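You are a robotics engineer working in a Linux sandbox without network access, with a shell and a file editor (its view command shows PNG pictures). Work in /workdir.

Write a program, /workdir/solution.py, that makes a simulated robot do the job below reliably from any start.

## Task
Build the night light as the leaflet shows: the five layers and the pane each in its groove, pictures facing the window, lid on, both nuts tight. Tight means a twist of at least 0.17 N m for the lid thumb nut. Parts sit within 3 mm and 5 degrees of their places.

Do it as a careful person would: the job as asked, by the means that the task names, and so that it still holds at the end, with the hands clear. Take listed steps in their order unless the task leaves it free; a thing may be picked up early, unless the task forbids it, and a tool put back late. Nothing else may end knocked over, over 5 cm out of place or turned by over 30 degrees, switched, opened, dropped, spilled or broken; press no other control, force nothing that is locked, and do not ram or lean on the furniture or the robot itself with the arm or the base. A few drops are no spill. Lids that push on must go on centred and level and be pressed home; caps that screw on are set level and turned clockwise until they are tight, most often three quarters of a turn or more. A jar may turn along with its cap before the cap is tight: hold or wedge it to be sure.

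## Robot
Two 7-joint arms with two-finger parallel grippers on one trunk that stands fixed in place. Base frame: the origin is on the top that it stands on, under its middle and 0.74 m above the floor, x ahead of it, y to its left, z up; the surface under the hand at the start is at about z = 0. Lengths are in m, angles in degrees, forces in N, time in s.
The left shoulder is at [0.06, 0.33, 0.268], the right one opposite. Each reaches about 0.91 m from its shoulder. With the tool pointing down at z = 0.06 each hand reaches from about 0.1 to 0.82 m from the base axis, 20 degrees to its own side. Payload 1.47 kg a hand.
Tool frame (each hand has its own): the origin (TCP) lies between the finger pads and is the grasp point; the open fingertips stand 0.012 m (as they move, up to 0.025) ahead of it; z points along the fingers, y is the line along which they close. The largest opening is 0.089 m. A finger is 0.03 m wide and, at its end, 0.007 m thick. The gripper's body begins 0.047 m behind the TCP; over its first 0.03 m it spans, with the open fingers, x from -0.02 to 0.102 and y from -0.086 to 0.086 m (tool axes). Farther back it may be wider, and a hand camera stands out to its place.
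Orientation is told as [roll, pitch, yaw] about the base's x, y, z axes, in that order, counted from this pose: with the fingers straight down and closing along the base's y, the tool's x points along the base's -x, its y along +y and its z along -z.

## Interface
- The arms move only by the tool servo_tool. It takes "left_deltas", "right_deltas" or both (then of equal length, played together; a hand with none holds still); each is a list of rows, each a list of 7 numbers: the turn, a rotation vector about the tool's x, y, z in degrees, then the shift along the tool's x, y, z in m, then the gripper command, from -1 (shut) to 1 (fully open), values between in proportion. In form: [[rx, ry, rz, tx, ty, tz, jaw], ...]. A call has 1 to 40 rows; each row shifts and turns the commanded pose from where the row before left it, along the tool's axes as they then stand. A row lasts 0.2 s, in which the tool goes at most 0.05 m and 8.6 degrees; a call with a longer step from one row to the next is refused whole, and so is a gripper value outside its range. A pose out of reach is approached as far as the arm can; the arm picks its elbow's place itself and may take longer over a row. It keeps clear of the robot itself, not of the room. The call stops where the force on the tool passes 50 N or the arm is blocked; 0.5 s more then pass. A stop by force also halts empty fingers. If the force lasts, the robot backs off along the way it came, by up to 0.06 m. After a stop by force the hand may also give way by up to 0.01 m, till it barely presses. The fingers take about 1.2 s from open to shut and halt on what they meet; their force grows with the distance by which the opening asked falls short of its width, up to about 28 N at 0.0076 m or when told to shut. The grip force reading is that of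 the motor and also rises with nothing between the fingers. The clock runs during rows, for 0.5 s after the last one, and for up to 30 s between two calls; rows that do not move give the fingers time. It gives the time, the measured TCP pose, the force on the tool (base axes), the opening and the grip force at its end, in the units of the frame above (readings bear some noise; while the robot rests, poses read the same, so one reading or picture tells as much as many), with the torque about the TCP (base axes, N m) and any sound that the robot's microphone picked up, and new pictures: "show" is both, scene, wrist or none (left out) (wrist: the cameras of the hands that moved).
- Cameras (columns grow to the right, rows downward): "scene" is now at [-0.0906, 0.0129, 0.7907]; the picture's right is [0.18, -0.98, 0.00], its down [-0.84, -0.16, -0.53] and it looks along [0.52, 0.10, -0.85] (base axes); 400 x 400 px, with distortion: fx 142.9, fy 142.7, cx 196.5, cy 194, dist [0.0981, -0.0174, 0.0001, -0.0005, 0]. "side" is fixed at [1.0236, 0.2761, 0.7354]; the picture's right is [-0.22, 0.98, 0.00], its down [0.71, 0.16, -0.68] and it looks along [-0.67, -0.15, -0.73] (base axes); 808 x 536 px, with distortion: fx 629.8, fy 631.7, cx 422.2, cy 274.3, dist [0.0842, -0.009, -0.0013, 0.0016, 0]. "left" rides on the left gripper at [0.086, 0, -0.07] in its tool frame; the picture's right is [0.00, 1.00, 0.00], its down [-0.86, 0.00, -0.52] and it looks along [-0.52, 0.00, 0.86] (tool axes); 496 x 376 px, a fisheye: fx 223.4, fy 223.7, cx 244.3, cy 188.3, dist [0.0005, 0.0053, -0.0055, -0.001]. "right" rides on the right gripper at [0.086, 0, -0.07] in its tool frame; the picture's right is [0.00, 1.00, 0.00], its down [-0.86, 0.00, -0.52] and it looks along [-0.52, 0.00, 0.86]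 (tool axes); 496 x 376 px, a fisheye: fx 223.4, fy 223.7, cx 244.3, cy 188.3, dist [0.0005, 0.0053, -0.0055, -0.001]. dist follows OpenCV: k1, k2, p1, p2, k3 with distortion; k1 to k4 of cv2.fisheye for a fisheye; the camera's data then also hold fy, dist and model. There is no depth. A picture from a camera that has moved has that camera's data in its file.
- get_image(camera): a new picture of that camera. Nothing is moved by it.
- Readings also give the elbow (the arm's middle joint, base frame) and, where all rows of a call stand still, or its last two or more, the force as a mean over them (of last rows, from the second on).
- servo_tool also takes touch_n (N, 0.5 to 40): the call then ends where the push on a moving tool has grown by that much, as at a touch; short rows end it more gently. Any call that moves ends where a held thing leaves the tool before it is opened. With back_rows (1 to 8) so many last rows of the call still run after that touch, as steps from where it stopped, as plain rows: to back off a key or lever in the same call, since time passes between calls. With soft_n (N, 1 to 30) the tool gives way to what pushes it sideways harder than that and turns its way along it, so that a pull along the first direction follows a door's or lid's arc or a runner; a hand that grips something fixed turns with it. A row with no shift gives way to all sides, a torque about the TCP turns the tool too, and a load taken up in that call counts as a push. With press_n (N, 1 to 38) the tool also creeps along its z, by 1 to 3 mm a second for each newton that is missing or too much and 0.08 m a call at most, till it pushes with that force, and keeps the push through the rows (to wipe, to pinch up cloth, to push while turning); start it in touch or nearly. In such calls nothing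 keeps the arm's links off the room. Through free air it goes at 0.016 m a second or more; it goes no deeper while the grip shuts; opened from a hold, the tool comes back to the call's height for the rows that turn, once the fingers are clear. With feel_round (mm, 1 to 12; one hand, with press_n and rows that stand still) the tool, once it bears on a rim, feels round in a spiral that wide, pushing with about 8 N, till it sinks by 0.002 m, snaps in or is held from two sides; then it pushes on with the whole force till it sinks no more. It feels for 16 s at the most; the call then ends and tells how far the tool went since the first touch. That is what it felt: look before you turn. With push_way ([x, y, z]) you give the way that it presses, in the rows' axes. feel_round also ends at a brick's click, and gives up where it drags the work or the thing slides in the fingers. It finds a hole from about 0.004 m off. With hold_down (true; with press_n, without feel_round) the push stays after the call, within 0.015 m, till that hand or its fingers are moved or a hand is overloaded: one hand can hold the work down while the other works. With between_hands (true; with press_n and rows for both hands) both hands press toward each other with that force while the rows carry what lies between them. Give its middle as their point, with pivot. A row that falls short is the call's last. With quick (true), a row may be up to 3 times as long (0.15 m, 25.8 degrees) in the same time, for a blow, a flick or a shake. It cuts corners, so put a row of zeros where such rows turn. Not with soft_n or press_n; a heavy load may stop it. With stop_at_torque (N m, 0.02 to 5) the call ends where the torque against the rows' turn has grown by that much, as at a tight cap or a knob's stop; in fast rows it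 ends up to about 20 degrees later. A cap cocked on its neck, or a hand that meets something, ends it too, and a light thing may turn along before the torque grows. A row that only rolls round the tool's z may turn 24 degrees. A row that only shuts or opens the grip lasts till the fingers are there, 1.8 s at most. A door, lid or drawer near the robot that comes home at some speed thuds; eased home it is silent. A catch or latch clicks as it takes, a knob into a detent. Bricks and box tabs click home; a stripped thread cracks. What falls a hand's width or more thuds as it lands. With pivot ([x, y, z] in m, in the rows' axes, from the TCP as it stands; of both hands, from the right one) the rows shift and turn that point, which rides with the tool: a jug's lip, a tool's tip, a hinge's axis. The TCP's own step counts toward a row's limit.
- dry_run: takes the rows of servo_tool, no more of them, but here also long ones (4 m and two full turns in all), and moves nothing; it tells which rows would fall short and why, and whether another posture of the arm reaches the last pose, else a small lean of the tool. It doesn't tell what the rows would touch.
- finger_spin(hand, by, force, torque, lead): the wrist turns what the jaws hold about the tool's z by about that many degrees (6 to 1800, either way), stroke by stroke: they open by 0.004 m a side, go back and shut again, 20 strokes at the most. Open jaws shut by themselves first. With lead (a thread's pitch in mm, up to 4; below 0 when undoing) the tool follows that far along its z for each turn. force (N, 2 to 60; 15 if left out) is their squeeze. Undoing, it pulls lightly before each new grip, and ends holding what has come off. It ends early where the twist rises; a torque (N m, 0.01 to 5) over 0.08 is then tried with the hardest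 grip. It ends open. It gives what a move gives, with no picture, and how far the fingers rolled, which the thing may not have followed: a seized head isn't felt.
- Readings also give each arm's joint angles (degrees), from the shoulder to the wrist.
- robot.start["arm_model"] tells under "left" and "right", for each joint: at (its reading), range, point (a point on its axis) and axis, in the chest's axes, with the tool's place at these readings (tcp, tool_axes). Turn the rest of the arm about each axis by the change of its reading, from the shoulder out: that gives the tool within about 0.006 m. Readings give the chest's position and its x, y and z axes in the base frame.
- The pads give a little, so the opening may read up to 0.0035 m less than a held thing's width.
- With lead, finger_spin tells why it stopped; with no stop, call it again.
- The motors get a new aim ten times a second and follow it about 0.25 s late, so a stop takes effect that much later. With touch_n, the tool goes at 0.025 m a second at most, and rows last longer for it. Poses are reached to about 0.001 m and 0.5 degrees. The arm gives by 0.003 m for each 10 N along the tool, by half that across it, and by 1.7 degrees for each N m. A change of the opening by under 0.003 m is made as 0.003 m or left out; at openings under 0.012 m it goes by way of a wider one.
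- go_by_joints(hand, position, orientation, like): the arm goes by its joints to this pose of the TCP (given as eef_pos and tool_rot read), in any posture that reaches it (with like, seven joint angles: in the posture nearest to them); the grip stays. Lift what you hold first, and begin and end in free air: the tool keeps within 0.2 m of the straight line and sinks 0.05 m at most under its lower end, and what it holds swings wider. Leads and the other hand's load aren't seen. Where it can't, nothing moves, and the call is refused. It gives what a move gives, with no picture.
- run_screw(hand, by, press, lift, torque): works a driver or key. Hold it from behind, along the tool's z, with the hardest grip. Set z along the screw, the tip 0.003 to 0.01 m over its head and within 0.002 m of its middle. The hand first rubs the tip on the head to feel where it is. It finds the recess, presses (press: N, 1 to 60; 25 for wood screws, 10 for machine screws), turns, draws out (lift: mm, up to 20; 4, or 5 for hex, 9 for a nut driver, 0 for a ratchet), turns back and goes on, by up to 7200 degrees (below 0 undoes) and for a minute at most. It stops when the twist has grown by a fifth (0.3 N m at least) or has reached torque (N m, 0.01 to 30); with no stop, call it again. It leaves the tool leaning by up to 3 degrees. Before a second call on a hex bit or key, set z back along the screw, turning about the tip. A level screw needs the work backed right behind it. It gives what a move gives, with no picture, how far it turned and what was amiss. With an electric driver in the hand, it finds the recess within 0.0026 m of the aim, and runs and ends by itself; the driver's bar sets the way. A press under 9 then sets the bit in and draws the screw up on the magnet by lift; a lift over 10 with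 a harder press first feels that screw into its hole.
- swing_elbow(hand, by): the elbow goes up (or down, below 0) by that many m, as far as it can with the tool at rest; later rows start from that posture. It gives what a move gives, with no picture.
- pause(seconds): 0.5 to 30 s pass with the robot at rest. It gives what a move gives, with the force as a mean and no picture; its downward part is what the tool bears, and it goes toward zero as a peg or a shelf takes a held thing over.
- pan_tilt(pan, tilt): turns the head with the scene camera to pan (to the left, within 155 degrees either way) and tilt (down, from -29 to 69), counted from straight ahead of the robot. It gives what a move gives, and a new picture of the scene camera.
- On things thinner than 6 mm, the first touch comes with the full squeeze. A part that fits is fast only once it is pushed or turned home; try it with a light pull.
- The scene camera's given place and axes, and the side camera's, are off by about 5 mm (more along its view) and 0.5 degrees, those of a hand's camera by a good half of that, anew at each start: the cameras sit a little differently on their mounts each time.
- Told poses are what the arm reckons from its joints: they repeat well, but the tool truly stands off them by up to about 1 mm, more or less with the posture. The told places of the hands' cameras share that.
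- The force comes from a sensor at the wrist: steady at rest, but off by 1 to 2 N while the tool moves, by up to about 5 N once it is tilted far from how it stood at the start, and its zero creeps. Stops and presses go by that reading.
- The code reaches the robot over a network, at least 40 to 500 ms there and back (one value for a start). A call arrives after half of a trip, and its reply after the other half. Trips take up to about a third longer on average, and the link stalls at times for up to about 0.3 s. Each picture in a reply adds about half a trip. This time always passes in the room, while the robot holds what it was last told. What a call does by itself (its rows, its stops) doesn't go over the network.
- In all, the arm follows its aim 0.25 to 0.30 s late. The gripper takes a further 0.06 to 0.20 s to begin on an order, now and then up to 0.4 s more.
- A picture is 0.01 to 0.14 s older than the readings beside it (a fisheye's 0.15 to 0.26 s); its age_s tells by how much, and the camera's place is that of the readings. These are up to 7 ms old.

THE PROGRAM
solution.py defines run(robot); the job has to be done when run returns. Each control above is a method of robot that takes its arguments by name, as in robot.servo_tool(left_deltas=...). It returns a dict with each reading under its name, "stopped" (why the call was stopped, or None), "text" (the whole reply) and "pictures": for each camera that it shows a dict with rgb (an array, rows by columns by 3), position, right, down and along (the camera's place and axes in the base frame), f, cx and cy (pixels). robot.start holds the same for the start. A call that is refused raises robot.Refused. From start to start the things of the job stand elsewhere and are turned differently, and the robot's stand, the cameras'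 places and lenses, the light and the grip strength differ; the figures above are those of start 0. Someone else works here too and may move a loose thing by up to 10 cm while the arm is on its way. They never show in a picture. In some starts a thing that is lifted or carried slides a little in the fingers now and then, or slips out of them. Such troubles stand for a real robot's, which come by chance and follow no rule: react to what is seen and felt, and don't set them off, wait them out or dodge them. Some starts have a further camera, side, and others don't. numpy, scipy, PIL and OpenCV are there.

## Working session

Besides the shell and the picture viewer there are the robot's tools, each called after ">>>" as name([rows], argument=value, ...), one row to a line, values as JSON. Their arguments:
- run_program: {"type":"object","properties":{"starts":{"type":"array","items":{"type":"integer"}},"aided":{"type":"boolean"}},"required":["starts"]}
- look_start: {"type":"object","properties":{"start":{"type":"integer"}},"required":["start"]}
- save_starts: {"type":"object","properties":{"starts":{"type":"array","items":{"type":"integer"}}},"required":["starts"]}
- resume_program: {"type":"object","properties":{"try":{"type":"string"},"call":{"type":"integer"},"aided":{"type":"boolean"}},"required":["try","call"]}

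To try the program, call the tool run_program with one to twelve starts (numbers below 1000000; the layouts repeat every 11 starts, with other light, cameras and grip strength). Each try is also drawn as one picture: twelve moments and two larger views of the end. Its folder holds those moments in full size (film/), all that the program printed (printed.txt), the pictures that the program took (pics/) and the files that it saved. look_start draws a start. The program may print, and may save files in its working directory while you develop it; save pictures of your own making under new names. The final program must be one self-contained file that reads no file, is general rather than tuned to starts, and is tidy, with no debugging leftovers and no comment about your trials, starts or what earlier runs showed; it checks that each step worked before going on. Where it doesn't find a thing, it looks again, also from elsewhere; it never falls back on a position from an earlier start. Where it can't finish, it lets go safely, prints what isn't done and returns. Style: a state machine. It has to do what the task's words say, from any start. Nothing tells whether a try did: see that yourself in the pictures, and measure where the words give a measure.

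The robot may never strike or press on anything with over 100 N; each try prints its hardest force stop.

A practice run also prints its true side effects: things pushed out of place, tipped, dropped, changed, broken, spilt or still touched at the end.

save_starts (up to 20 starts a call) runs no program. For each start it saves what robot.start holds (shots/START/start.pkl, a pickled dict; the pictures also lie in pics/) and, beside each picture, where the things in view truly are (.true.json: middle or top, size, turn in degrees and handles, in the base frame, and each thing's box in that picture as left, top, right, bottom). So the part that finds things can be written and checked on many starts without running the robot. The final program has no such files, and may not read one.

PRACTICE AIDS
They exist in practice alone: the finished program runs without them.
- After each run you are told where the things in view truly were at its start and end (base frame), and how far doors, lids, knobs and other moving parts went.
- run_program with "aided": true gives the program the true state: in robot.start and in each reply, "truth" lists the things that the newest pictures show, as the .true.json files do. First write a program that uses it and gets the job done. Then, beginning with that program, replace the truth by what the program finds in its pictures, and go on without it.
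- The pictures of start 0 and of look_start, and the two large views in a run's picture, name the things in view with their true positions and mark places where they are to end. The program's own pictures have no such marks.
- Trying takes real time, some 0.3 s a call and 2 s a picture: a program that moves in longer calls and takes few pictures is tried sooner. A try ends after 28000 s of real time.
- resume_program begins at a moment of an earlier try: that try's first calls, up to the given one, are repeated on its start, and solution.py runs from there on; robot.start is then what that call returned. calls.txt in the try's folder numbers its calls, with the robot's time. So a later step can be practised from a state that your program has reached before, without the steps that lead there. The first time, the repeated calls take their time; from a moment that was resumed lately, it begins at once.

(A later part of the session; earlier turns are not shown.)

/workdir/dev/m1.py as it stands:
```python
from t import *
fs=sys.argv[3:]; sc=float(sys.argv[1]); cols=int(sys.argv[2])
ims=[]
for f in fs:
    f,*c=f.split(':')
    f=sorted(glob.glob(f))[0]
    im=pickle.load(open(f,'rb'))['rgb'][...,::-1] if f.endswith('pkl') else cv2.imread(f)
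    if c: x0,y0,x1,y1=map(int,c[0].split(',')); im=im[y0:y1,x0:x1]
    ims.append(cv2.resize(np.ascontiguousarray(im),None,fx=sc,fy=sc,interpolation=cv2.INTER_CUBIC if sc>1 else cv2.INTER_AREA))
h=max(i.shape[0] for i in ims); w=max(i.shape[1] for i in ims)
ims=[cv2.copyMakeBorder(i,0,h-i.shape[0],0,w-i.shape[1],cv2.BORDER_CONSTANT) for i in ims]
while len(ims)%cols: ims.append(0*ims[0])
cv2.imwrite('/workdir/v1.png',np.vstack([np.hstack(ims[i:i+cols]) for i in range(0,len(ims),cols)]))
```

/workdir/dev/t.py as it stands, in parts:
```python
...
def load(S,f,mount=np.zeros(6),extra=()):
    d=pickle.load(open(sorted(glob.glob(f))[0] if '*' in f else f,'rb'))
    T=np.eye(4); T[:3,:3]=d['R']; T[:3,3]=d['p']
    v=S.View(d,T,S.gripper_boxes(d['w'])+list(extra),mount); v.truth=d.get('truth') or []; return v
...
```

View /workdir/v1.png

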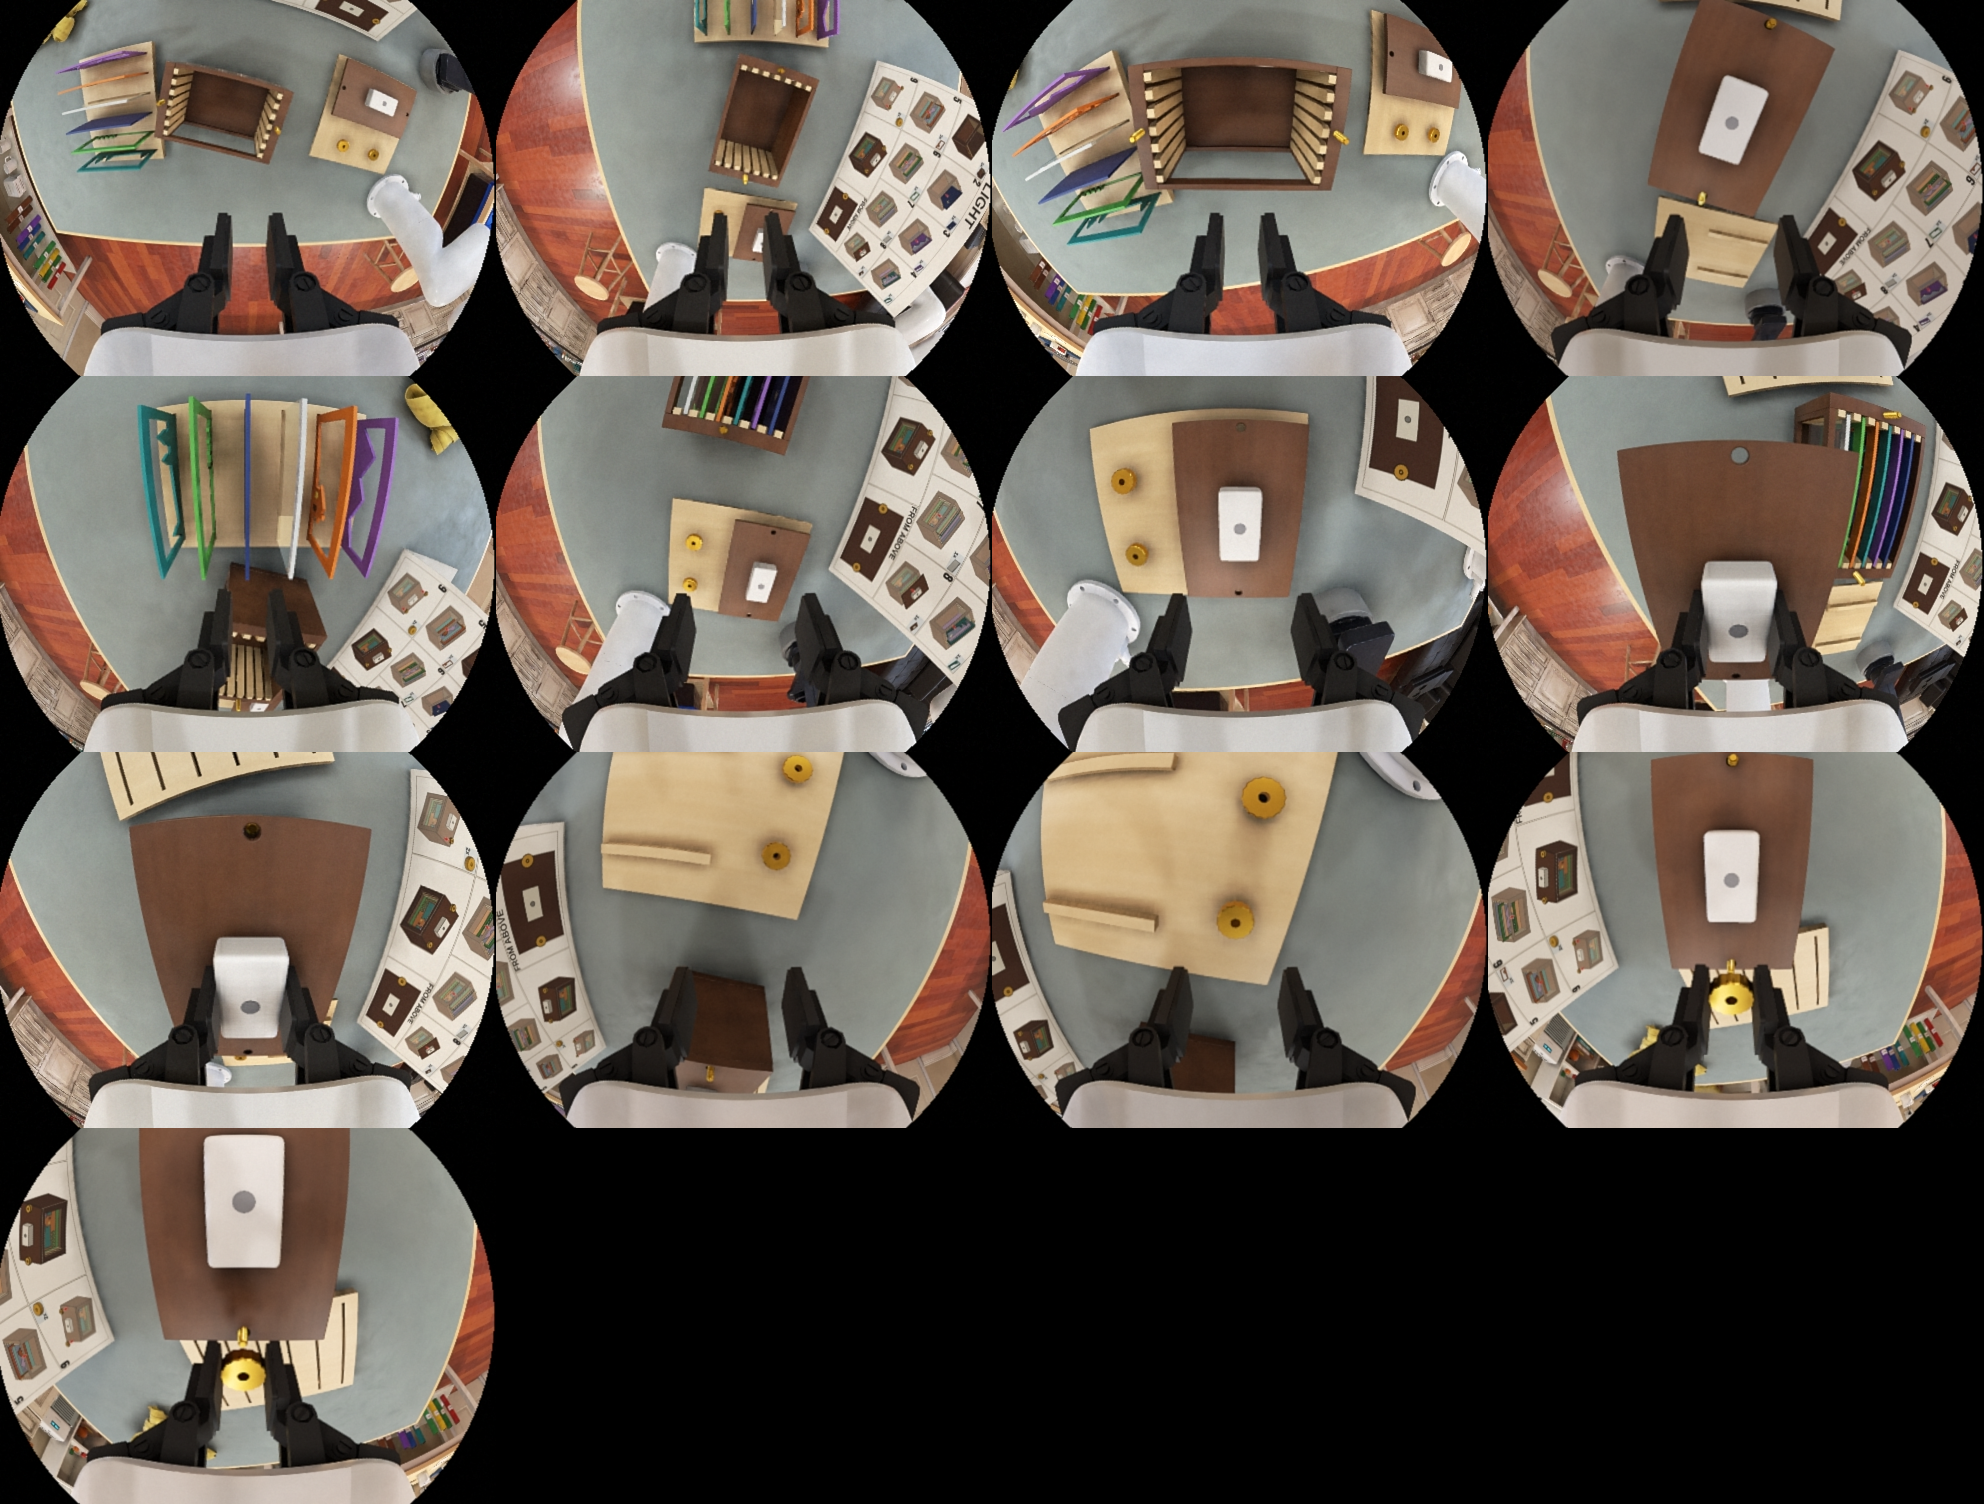

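```bash
cd /workdir/dev; ls ../runs/003_start0 | tr '\n' ' '; cat ../shots/0/pics/*side*.true.json | python -c "
import json,sys
d=json.load(sys.stdin)
for t in (d if isinstance(d,list) else d['things']): print(t)" | cut -c1-330
```

```text
calls.txt film film.png leaf0.pkl leaf1.pkl leaf2.pkl leaf3.pkl leafl0.pkl leafl1.pkl leafl2.pkl leafl3.pkl pics printed.txt rack_l.pkl rack_l2.pkl rack_m.pkl rack_r.pkl solution.py {'name': 'night light case', 'centre': [0.457, 0.146, 0.066], 'size': [0.176, 0.112, 0.132], 'yaw': 177.0, 'tilt': 0, 'foot_top_z': [0.0, 0.132], 'box': [361, 223, 474, 381]}
{'name': 'sky layer', 'centre': [0.67, 0.134, 0.054], 'size': [0.146, 0.003, 0.099], 'yaw': -180.0, 'tilt': 0, 'foot_top_z': [0.004, 0.103], 'box': [350, 359, 390, 507]}
{'name': 'mountain layer', 'centre': [0.67, 0.02, 0.054], 'size': [0.146, 0.003, 0.099], 'yaw': -180.0, 'tilt': 0, 'foot_top_z': [0.004, 0.103], 'box': [250, 343, 309, 487]}
{'name': 'forest layer', 'centre': [0.67, 0.21, 0.054], 'size': [0.146, 0.003, 0.099], 'yaw': -180.0, 'tilt': 0, 'foot_top_z': [0.004, 0.103], 'box': [420, 371, 449, 521]}
{'name': 'cottage layer', 'centre': [0.67, 0.058, 0.054], 'size': [0.146, 0.003, 0.099], 'yaw': -180.0, 'tilt': 0, 'foot_top_z': [0.004, 0.103], 'box': [283, 348, 336, 494]}
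{'name': 'meadow layer', 'centre': [0.67, 0.172, 0.054], 'size': [0.146, 0.003, 0.099], 'yaw': -180.0, 'tilt': 0, 'foot_top_z': [0.004, 0.103], 'box': [385, 365, 418, 514]}
{'name': 'night light pane', 'centre': [0.67, 0.096, 0.054], 'size': [0.146, 0.003, 0.099], 'yaw': -180.0, 'tilt': 0, 'foot_top_z': [0.004, 0.103], 'box': [316, 354, 363, 500]}
{'name': 'lamp lid', 'centre': [0.184, 0.079, 0.03], 'size': [0.176, 0.112, 0.028], 'yaw': 168.0, 'tilt': 0, 'foot_top_z': [0.016, 0.044], 'box': [366, 156, 465, 230]}
{'name': 'lid thumb nut', 'centre': [0.246, 0.178, 0.013], 'size': [0.025, 0.025, 0.013], 'yaw': 78.0, 'tilt': 0, 'foot_top_z': [0.006, 0.019], 'box': [458, 221, 474, 234]}
{'name': 'lid thumb nut', 'centre': [0.168, 0.195, 0.013], 'size': [0.025, 0.025, 0.013], 'yaw': 78.0, 'tilt': 0, 'foot_top_z': [0.006, 0.019], 'box': [476, 194, 490, 206]}
{'name': 'night light leaflet', 'centre': [0.458, -0.155, 0.133], 'size': [0.42, 0.193, 0.265], 'yaw': 172.0, 'tilt': 0, 'foot_top_z': [0.0, 0.265], 'box': [12, 60, 344, 429]}
{'name': 'lamp lid board', 'centre': [0.193, 0.123, 0.008], 'size': [0.2, 0.21, 0.016], 'yaw': 168.0, 'tilt': 0, 'foot_top_z': [0.0, 0.016], 'box': [361, 175, 515, 264]}
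```

```bash
cd /workdir/dev; R=../runs/003_start0; python m1.py 1.5 2 $R/rack_l.pkl $R/rack_l2.pkl $R/rack_m.pkl $R/rack_r.pkl $R/leaf1.pkl $R/leafl1.pkl
```

```text
(no output)
```

View /workdir/v1.png

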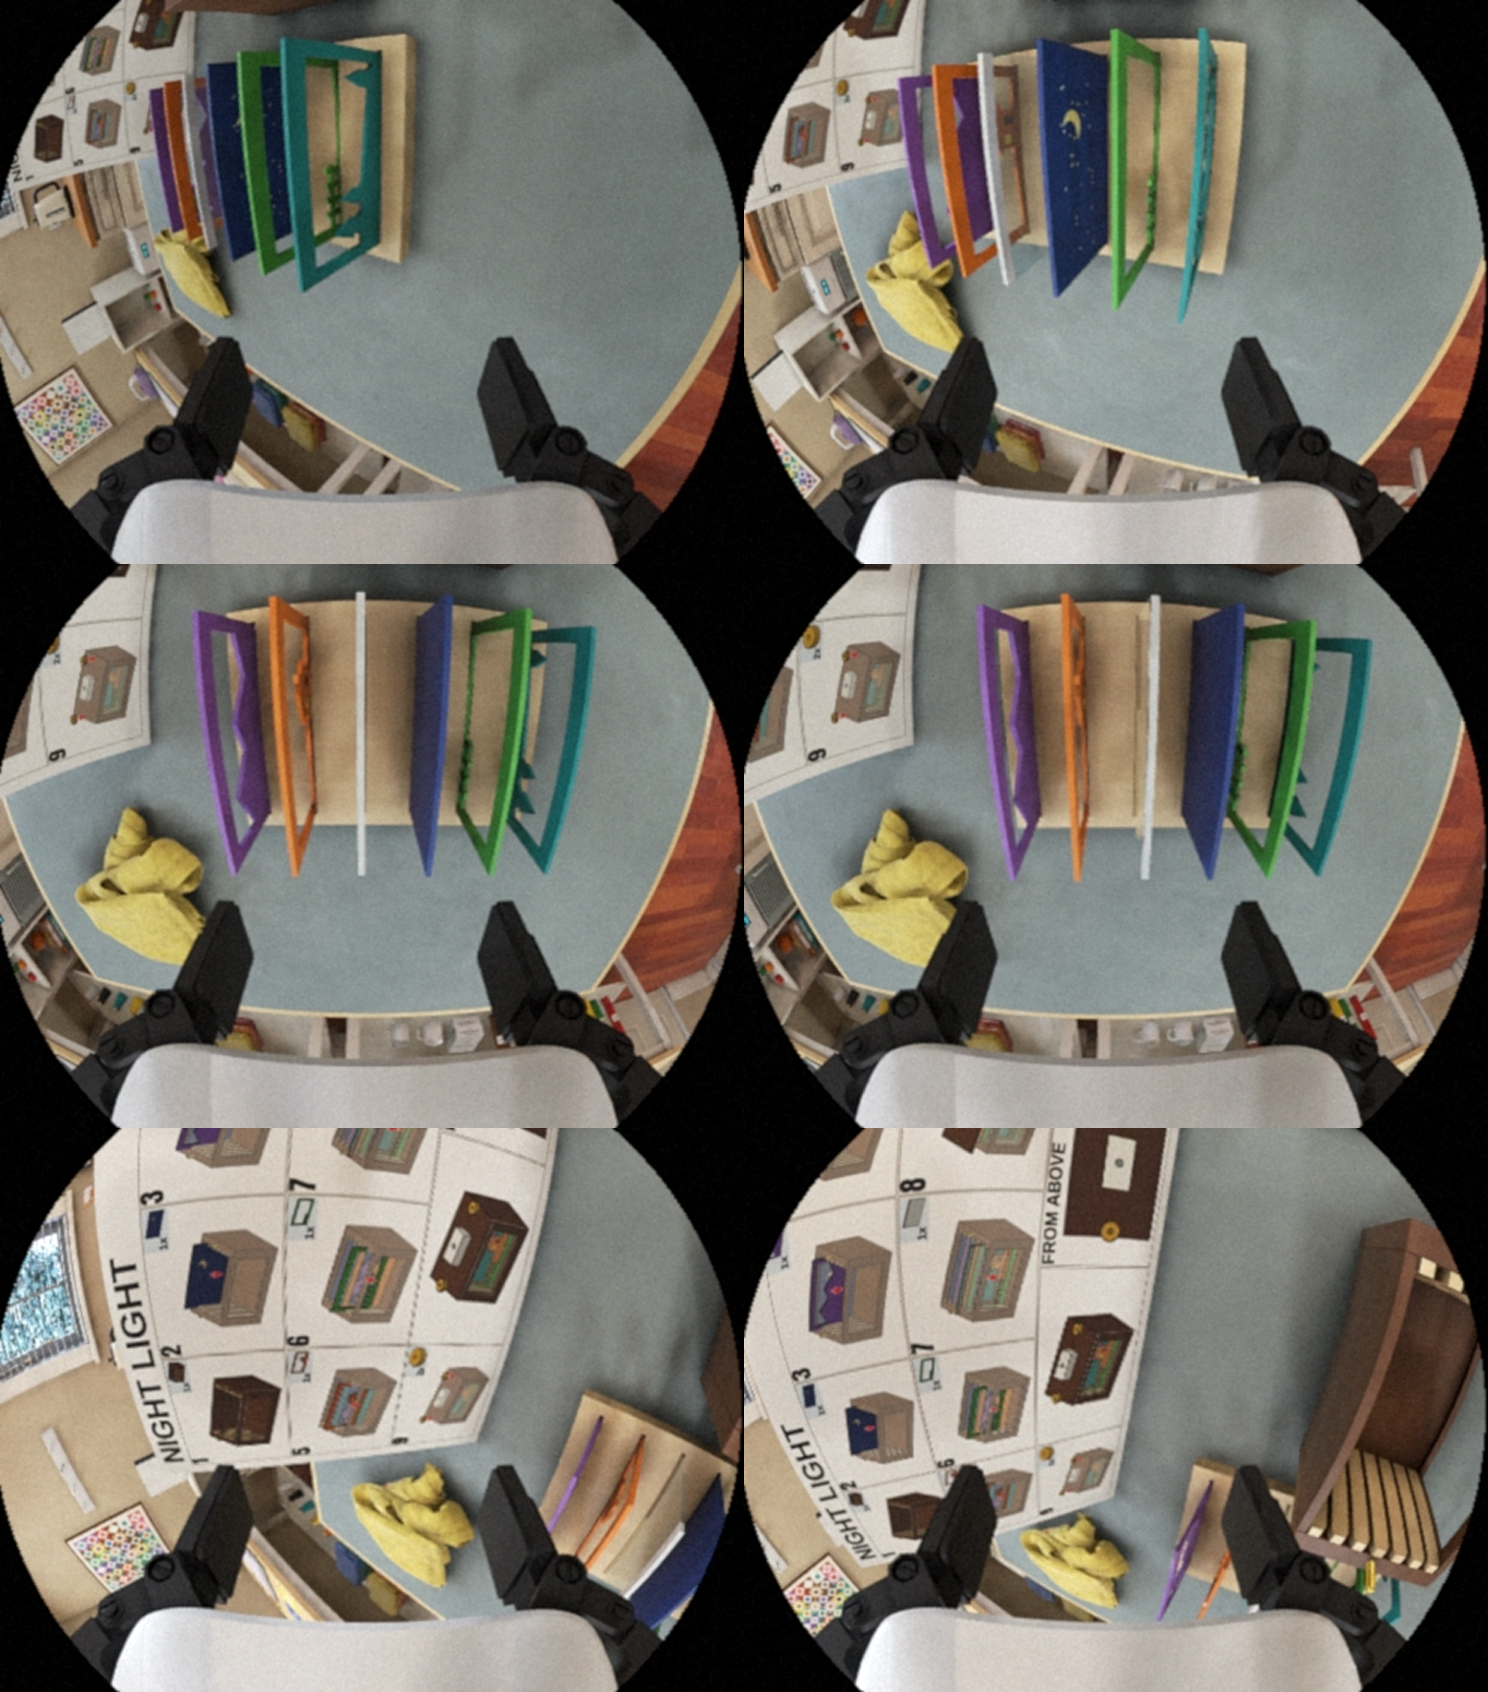

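```bash
cd /workdir/dev; a=""; for s in 1 2 9; do for k in 0 1 2 3 4 5; do a="$a ../runs/014_start$s/*hover$k.pkl:215,55,275,135"; done; done;  python m1.py 5 6 $a
```

```text
(no output)
```

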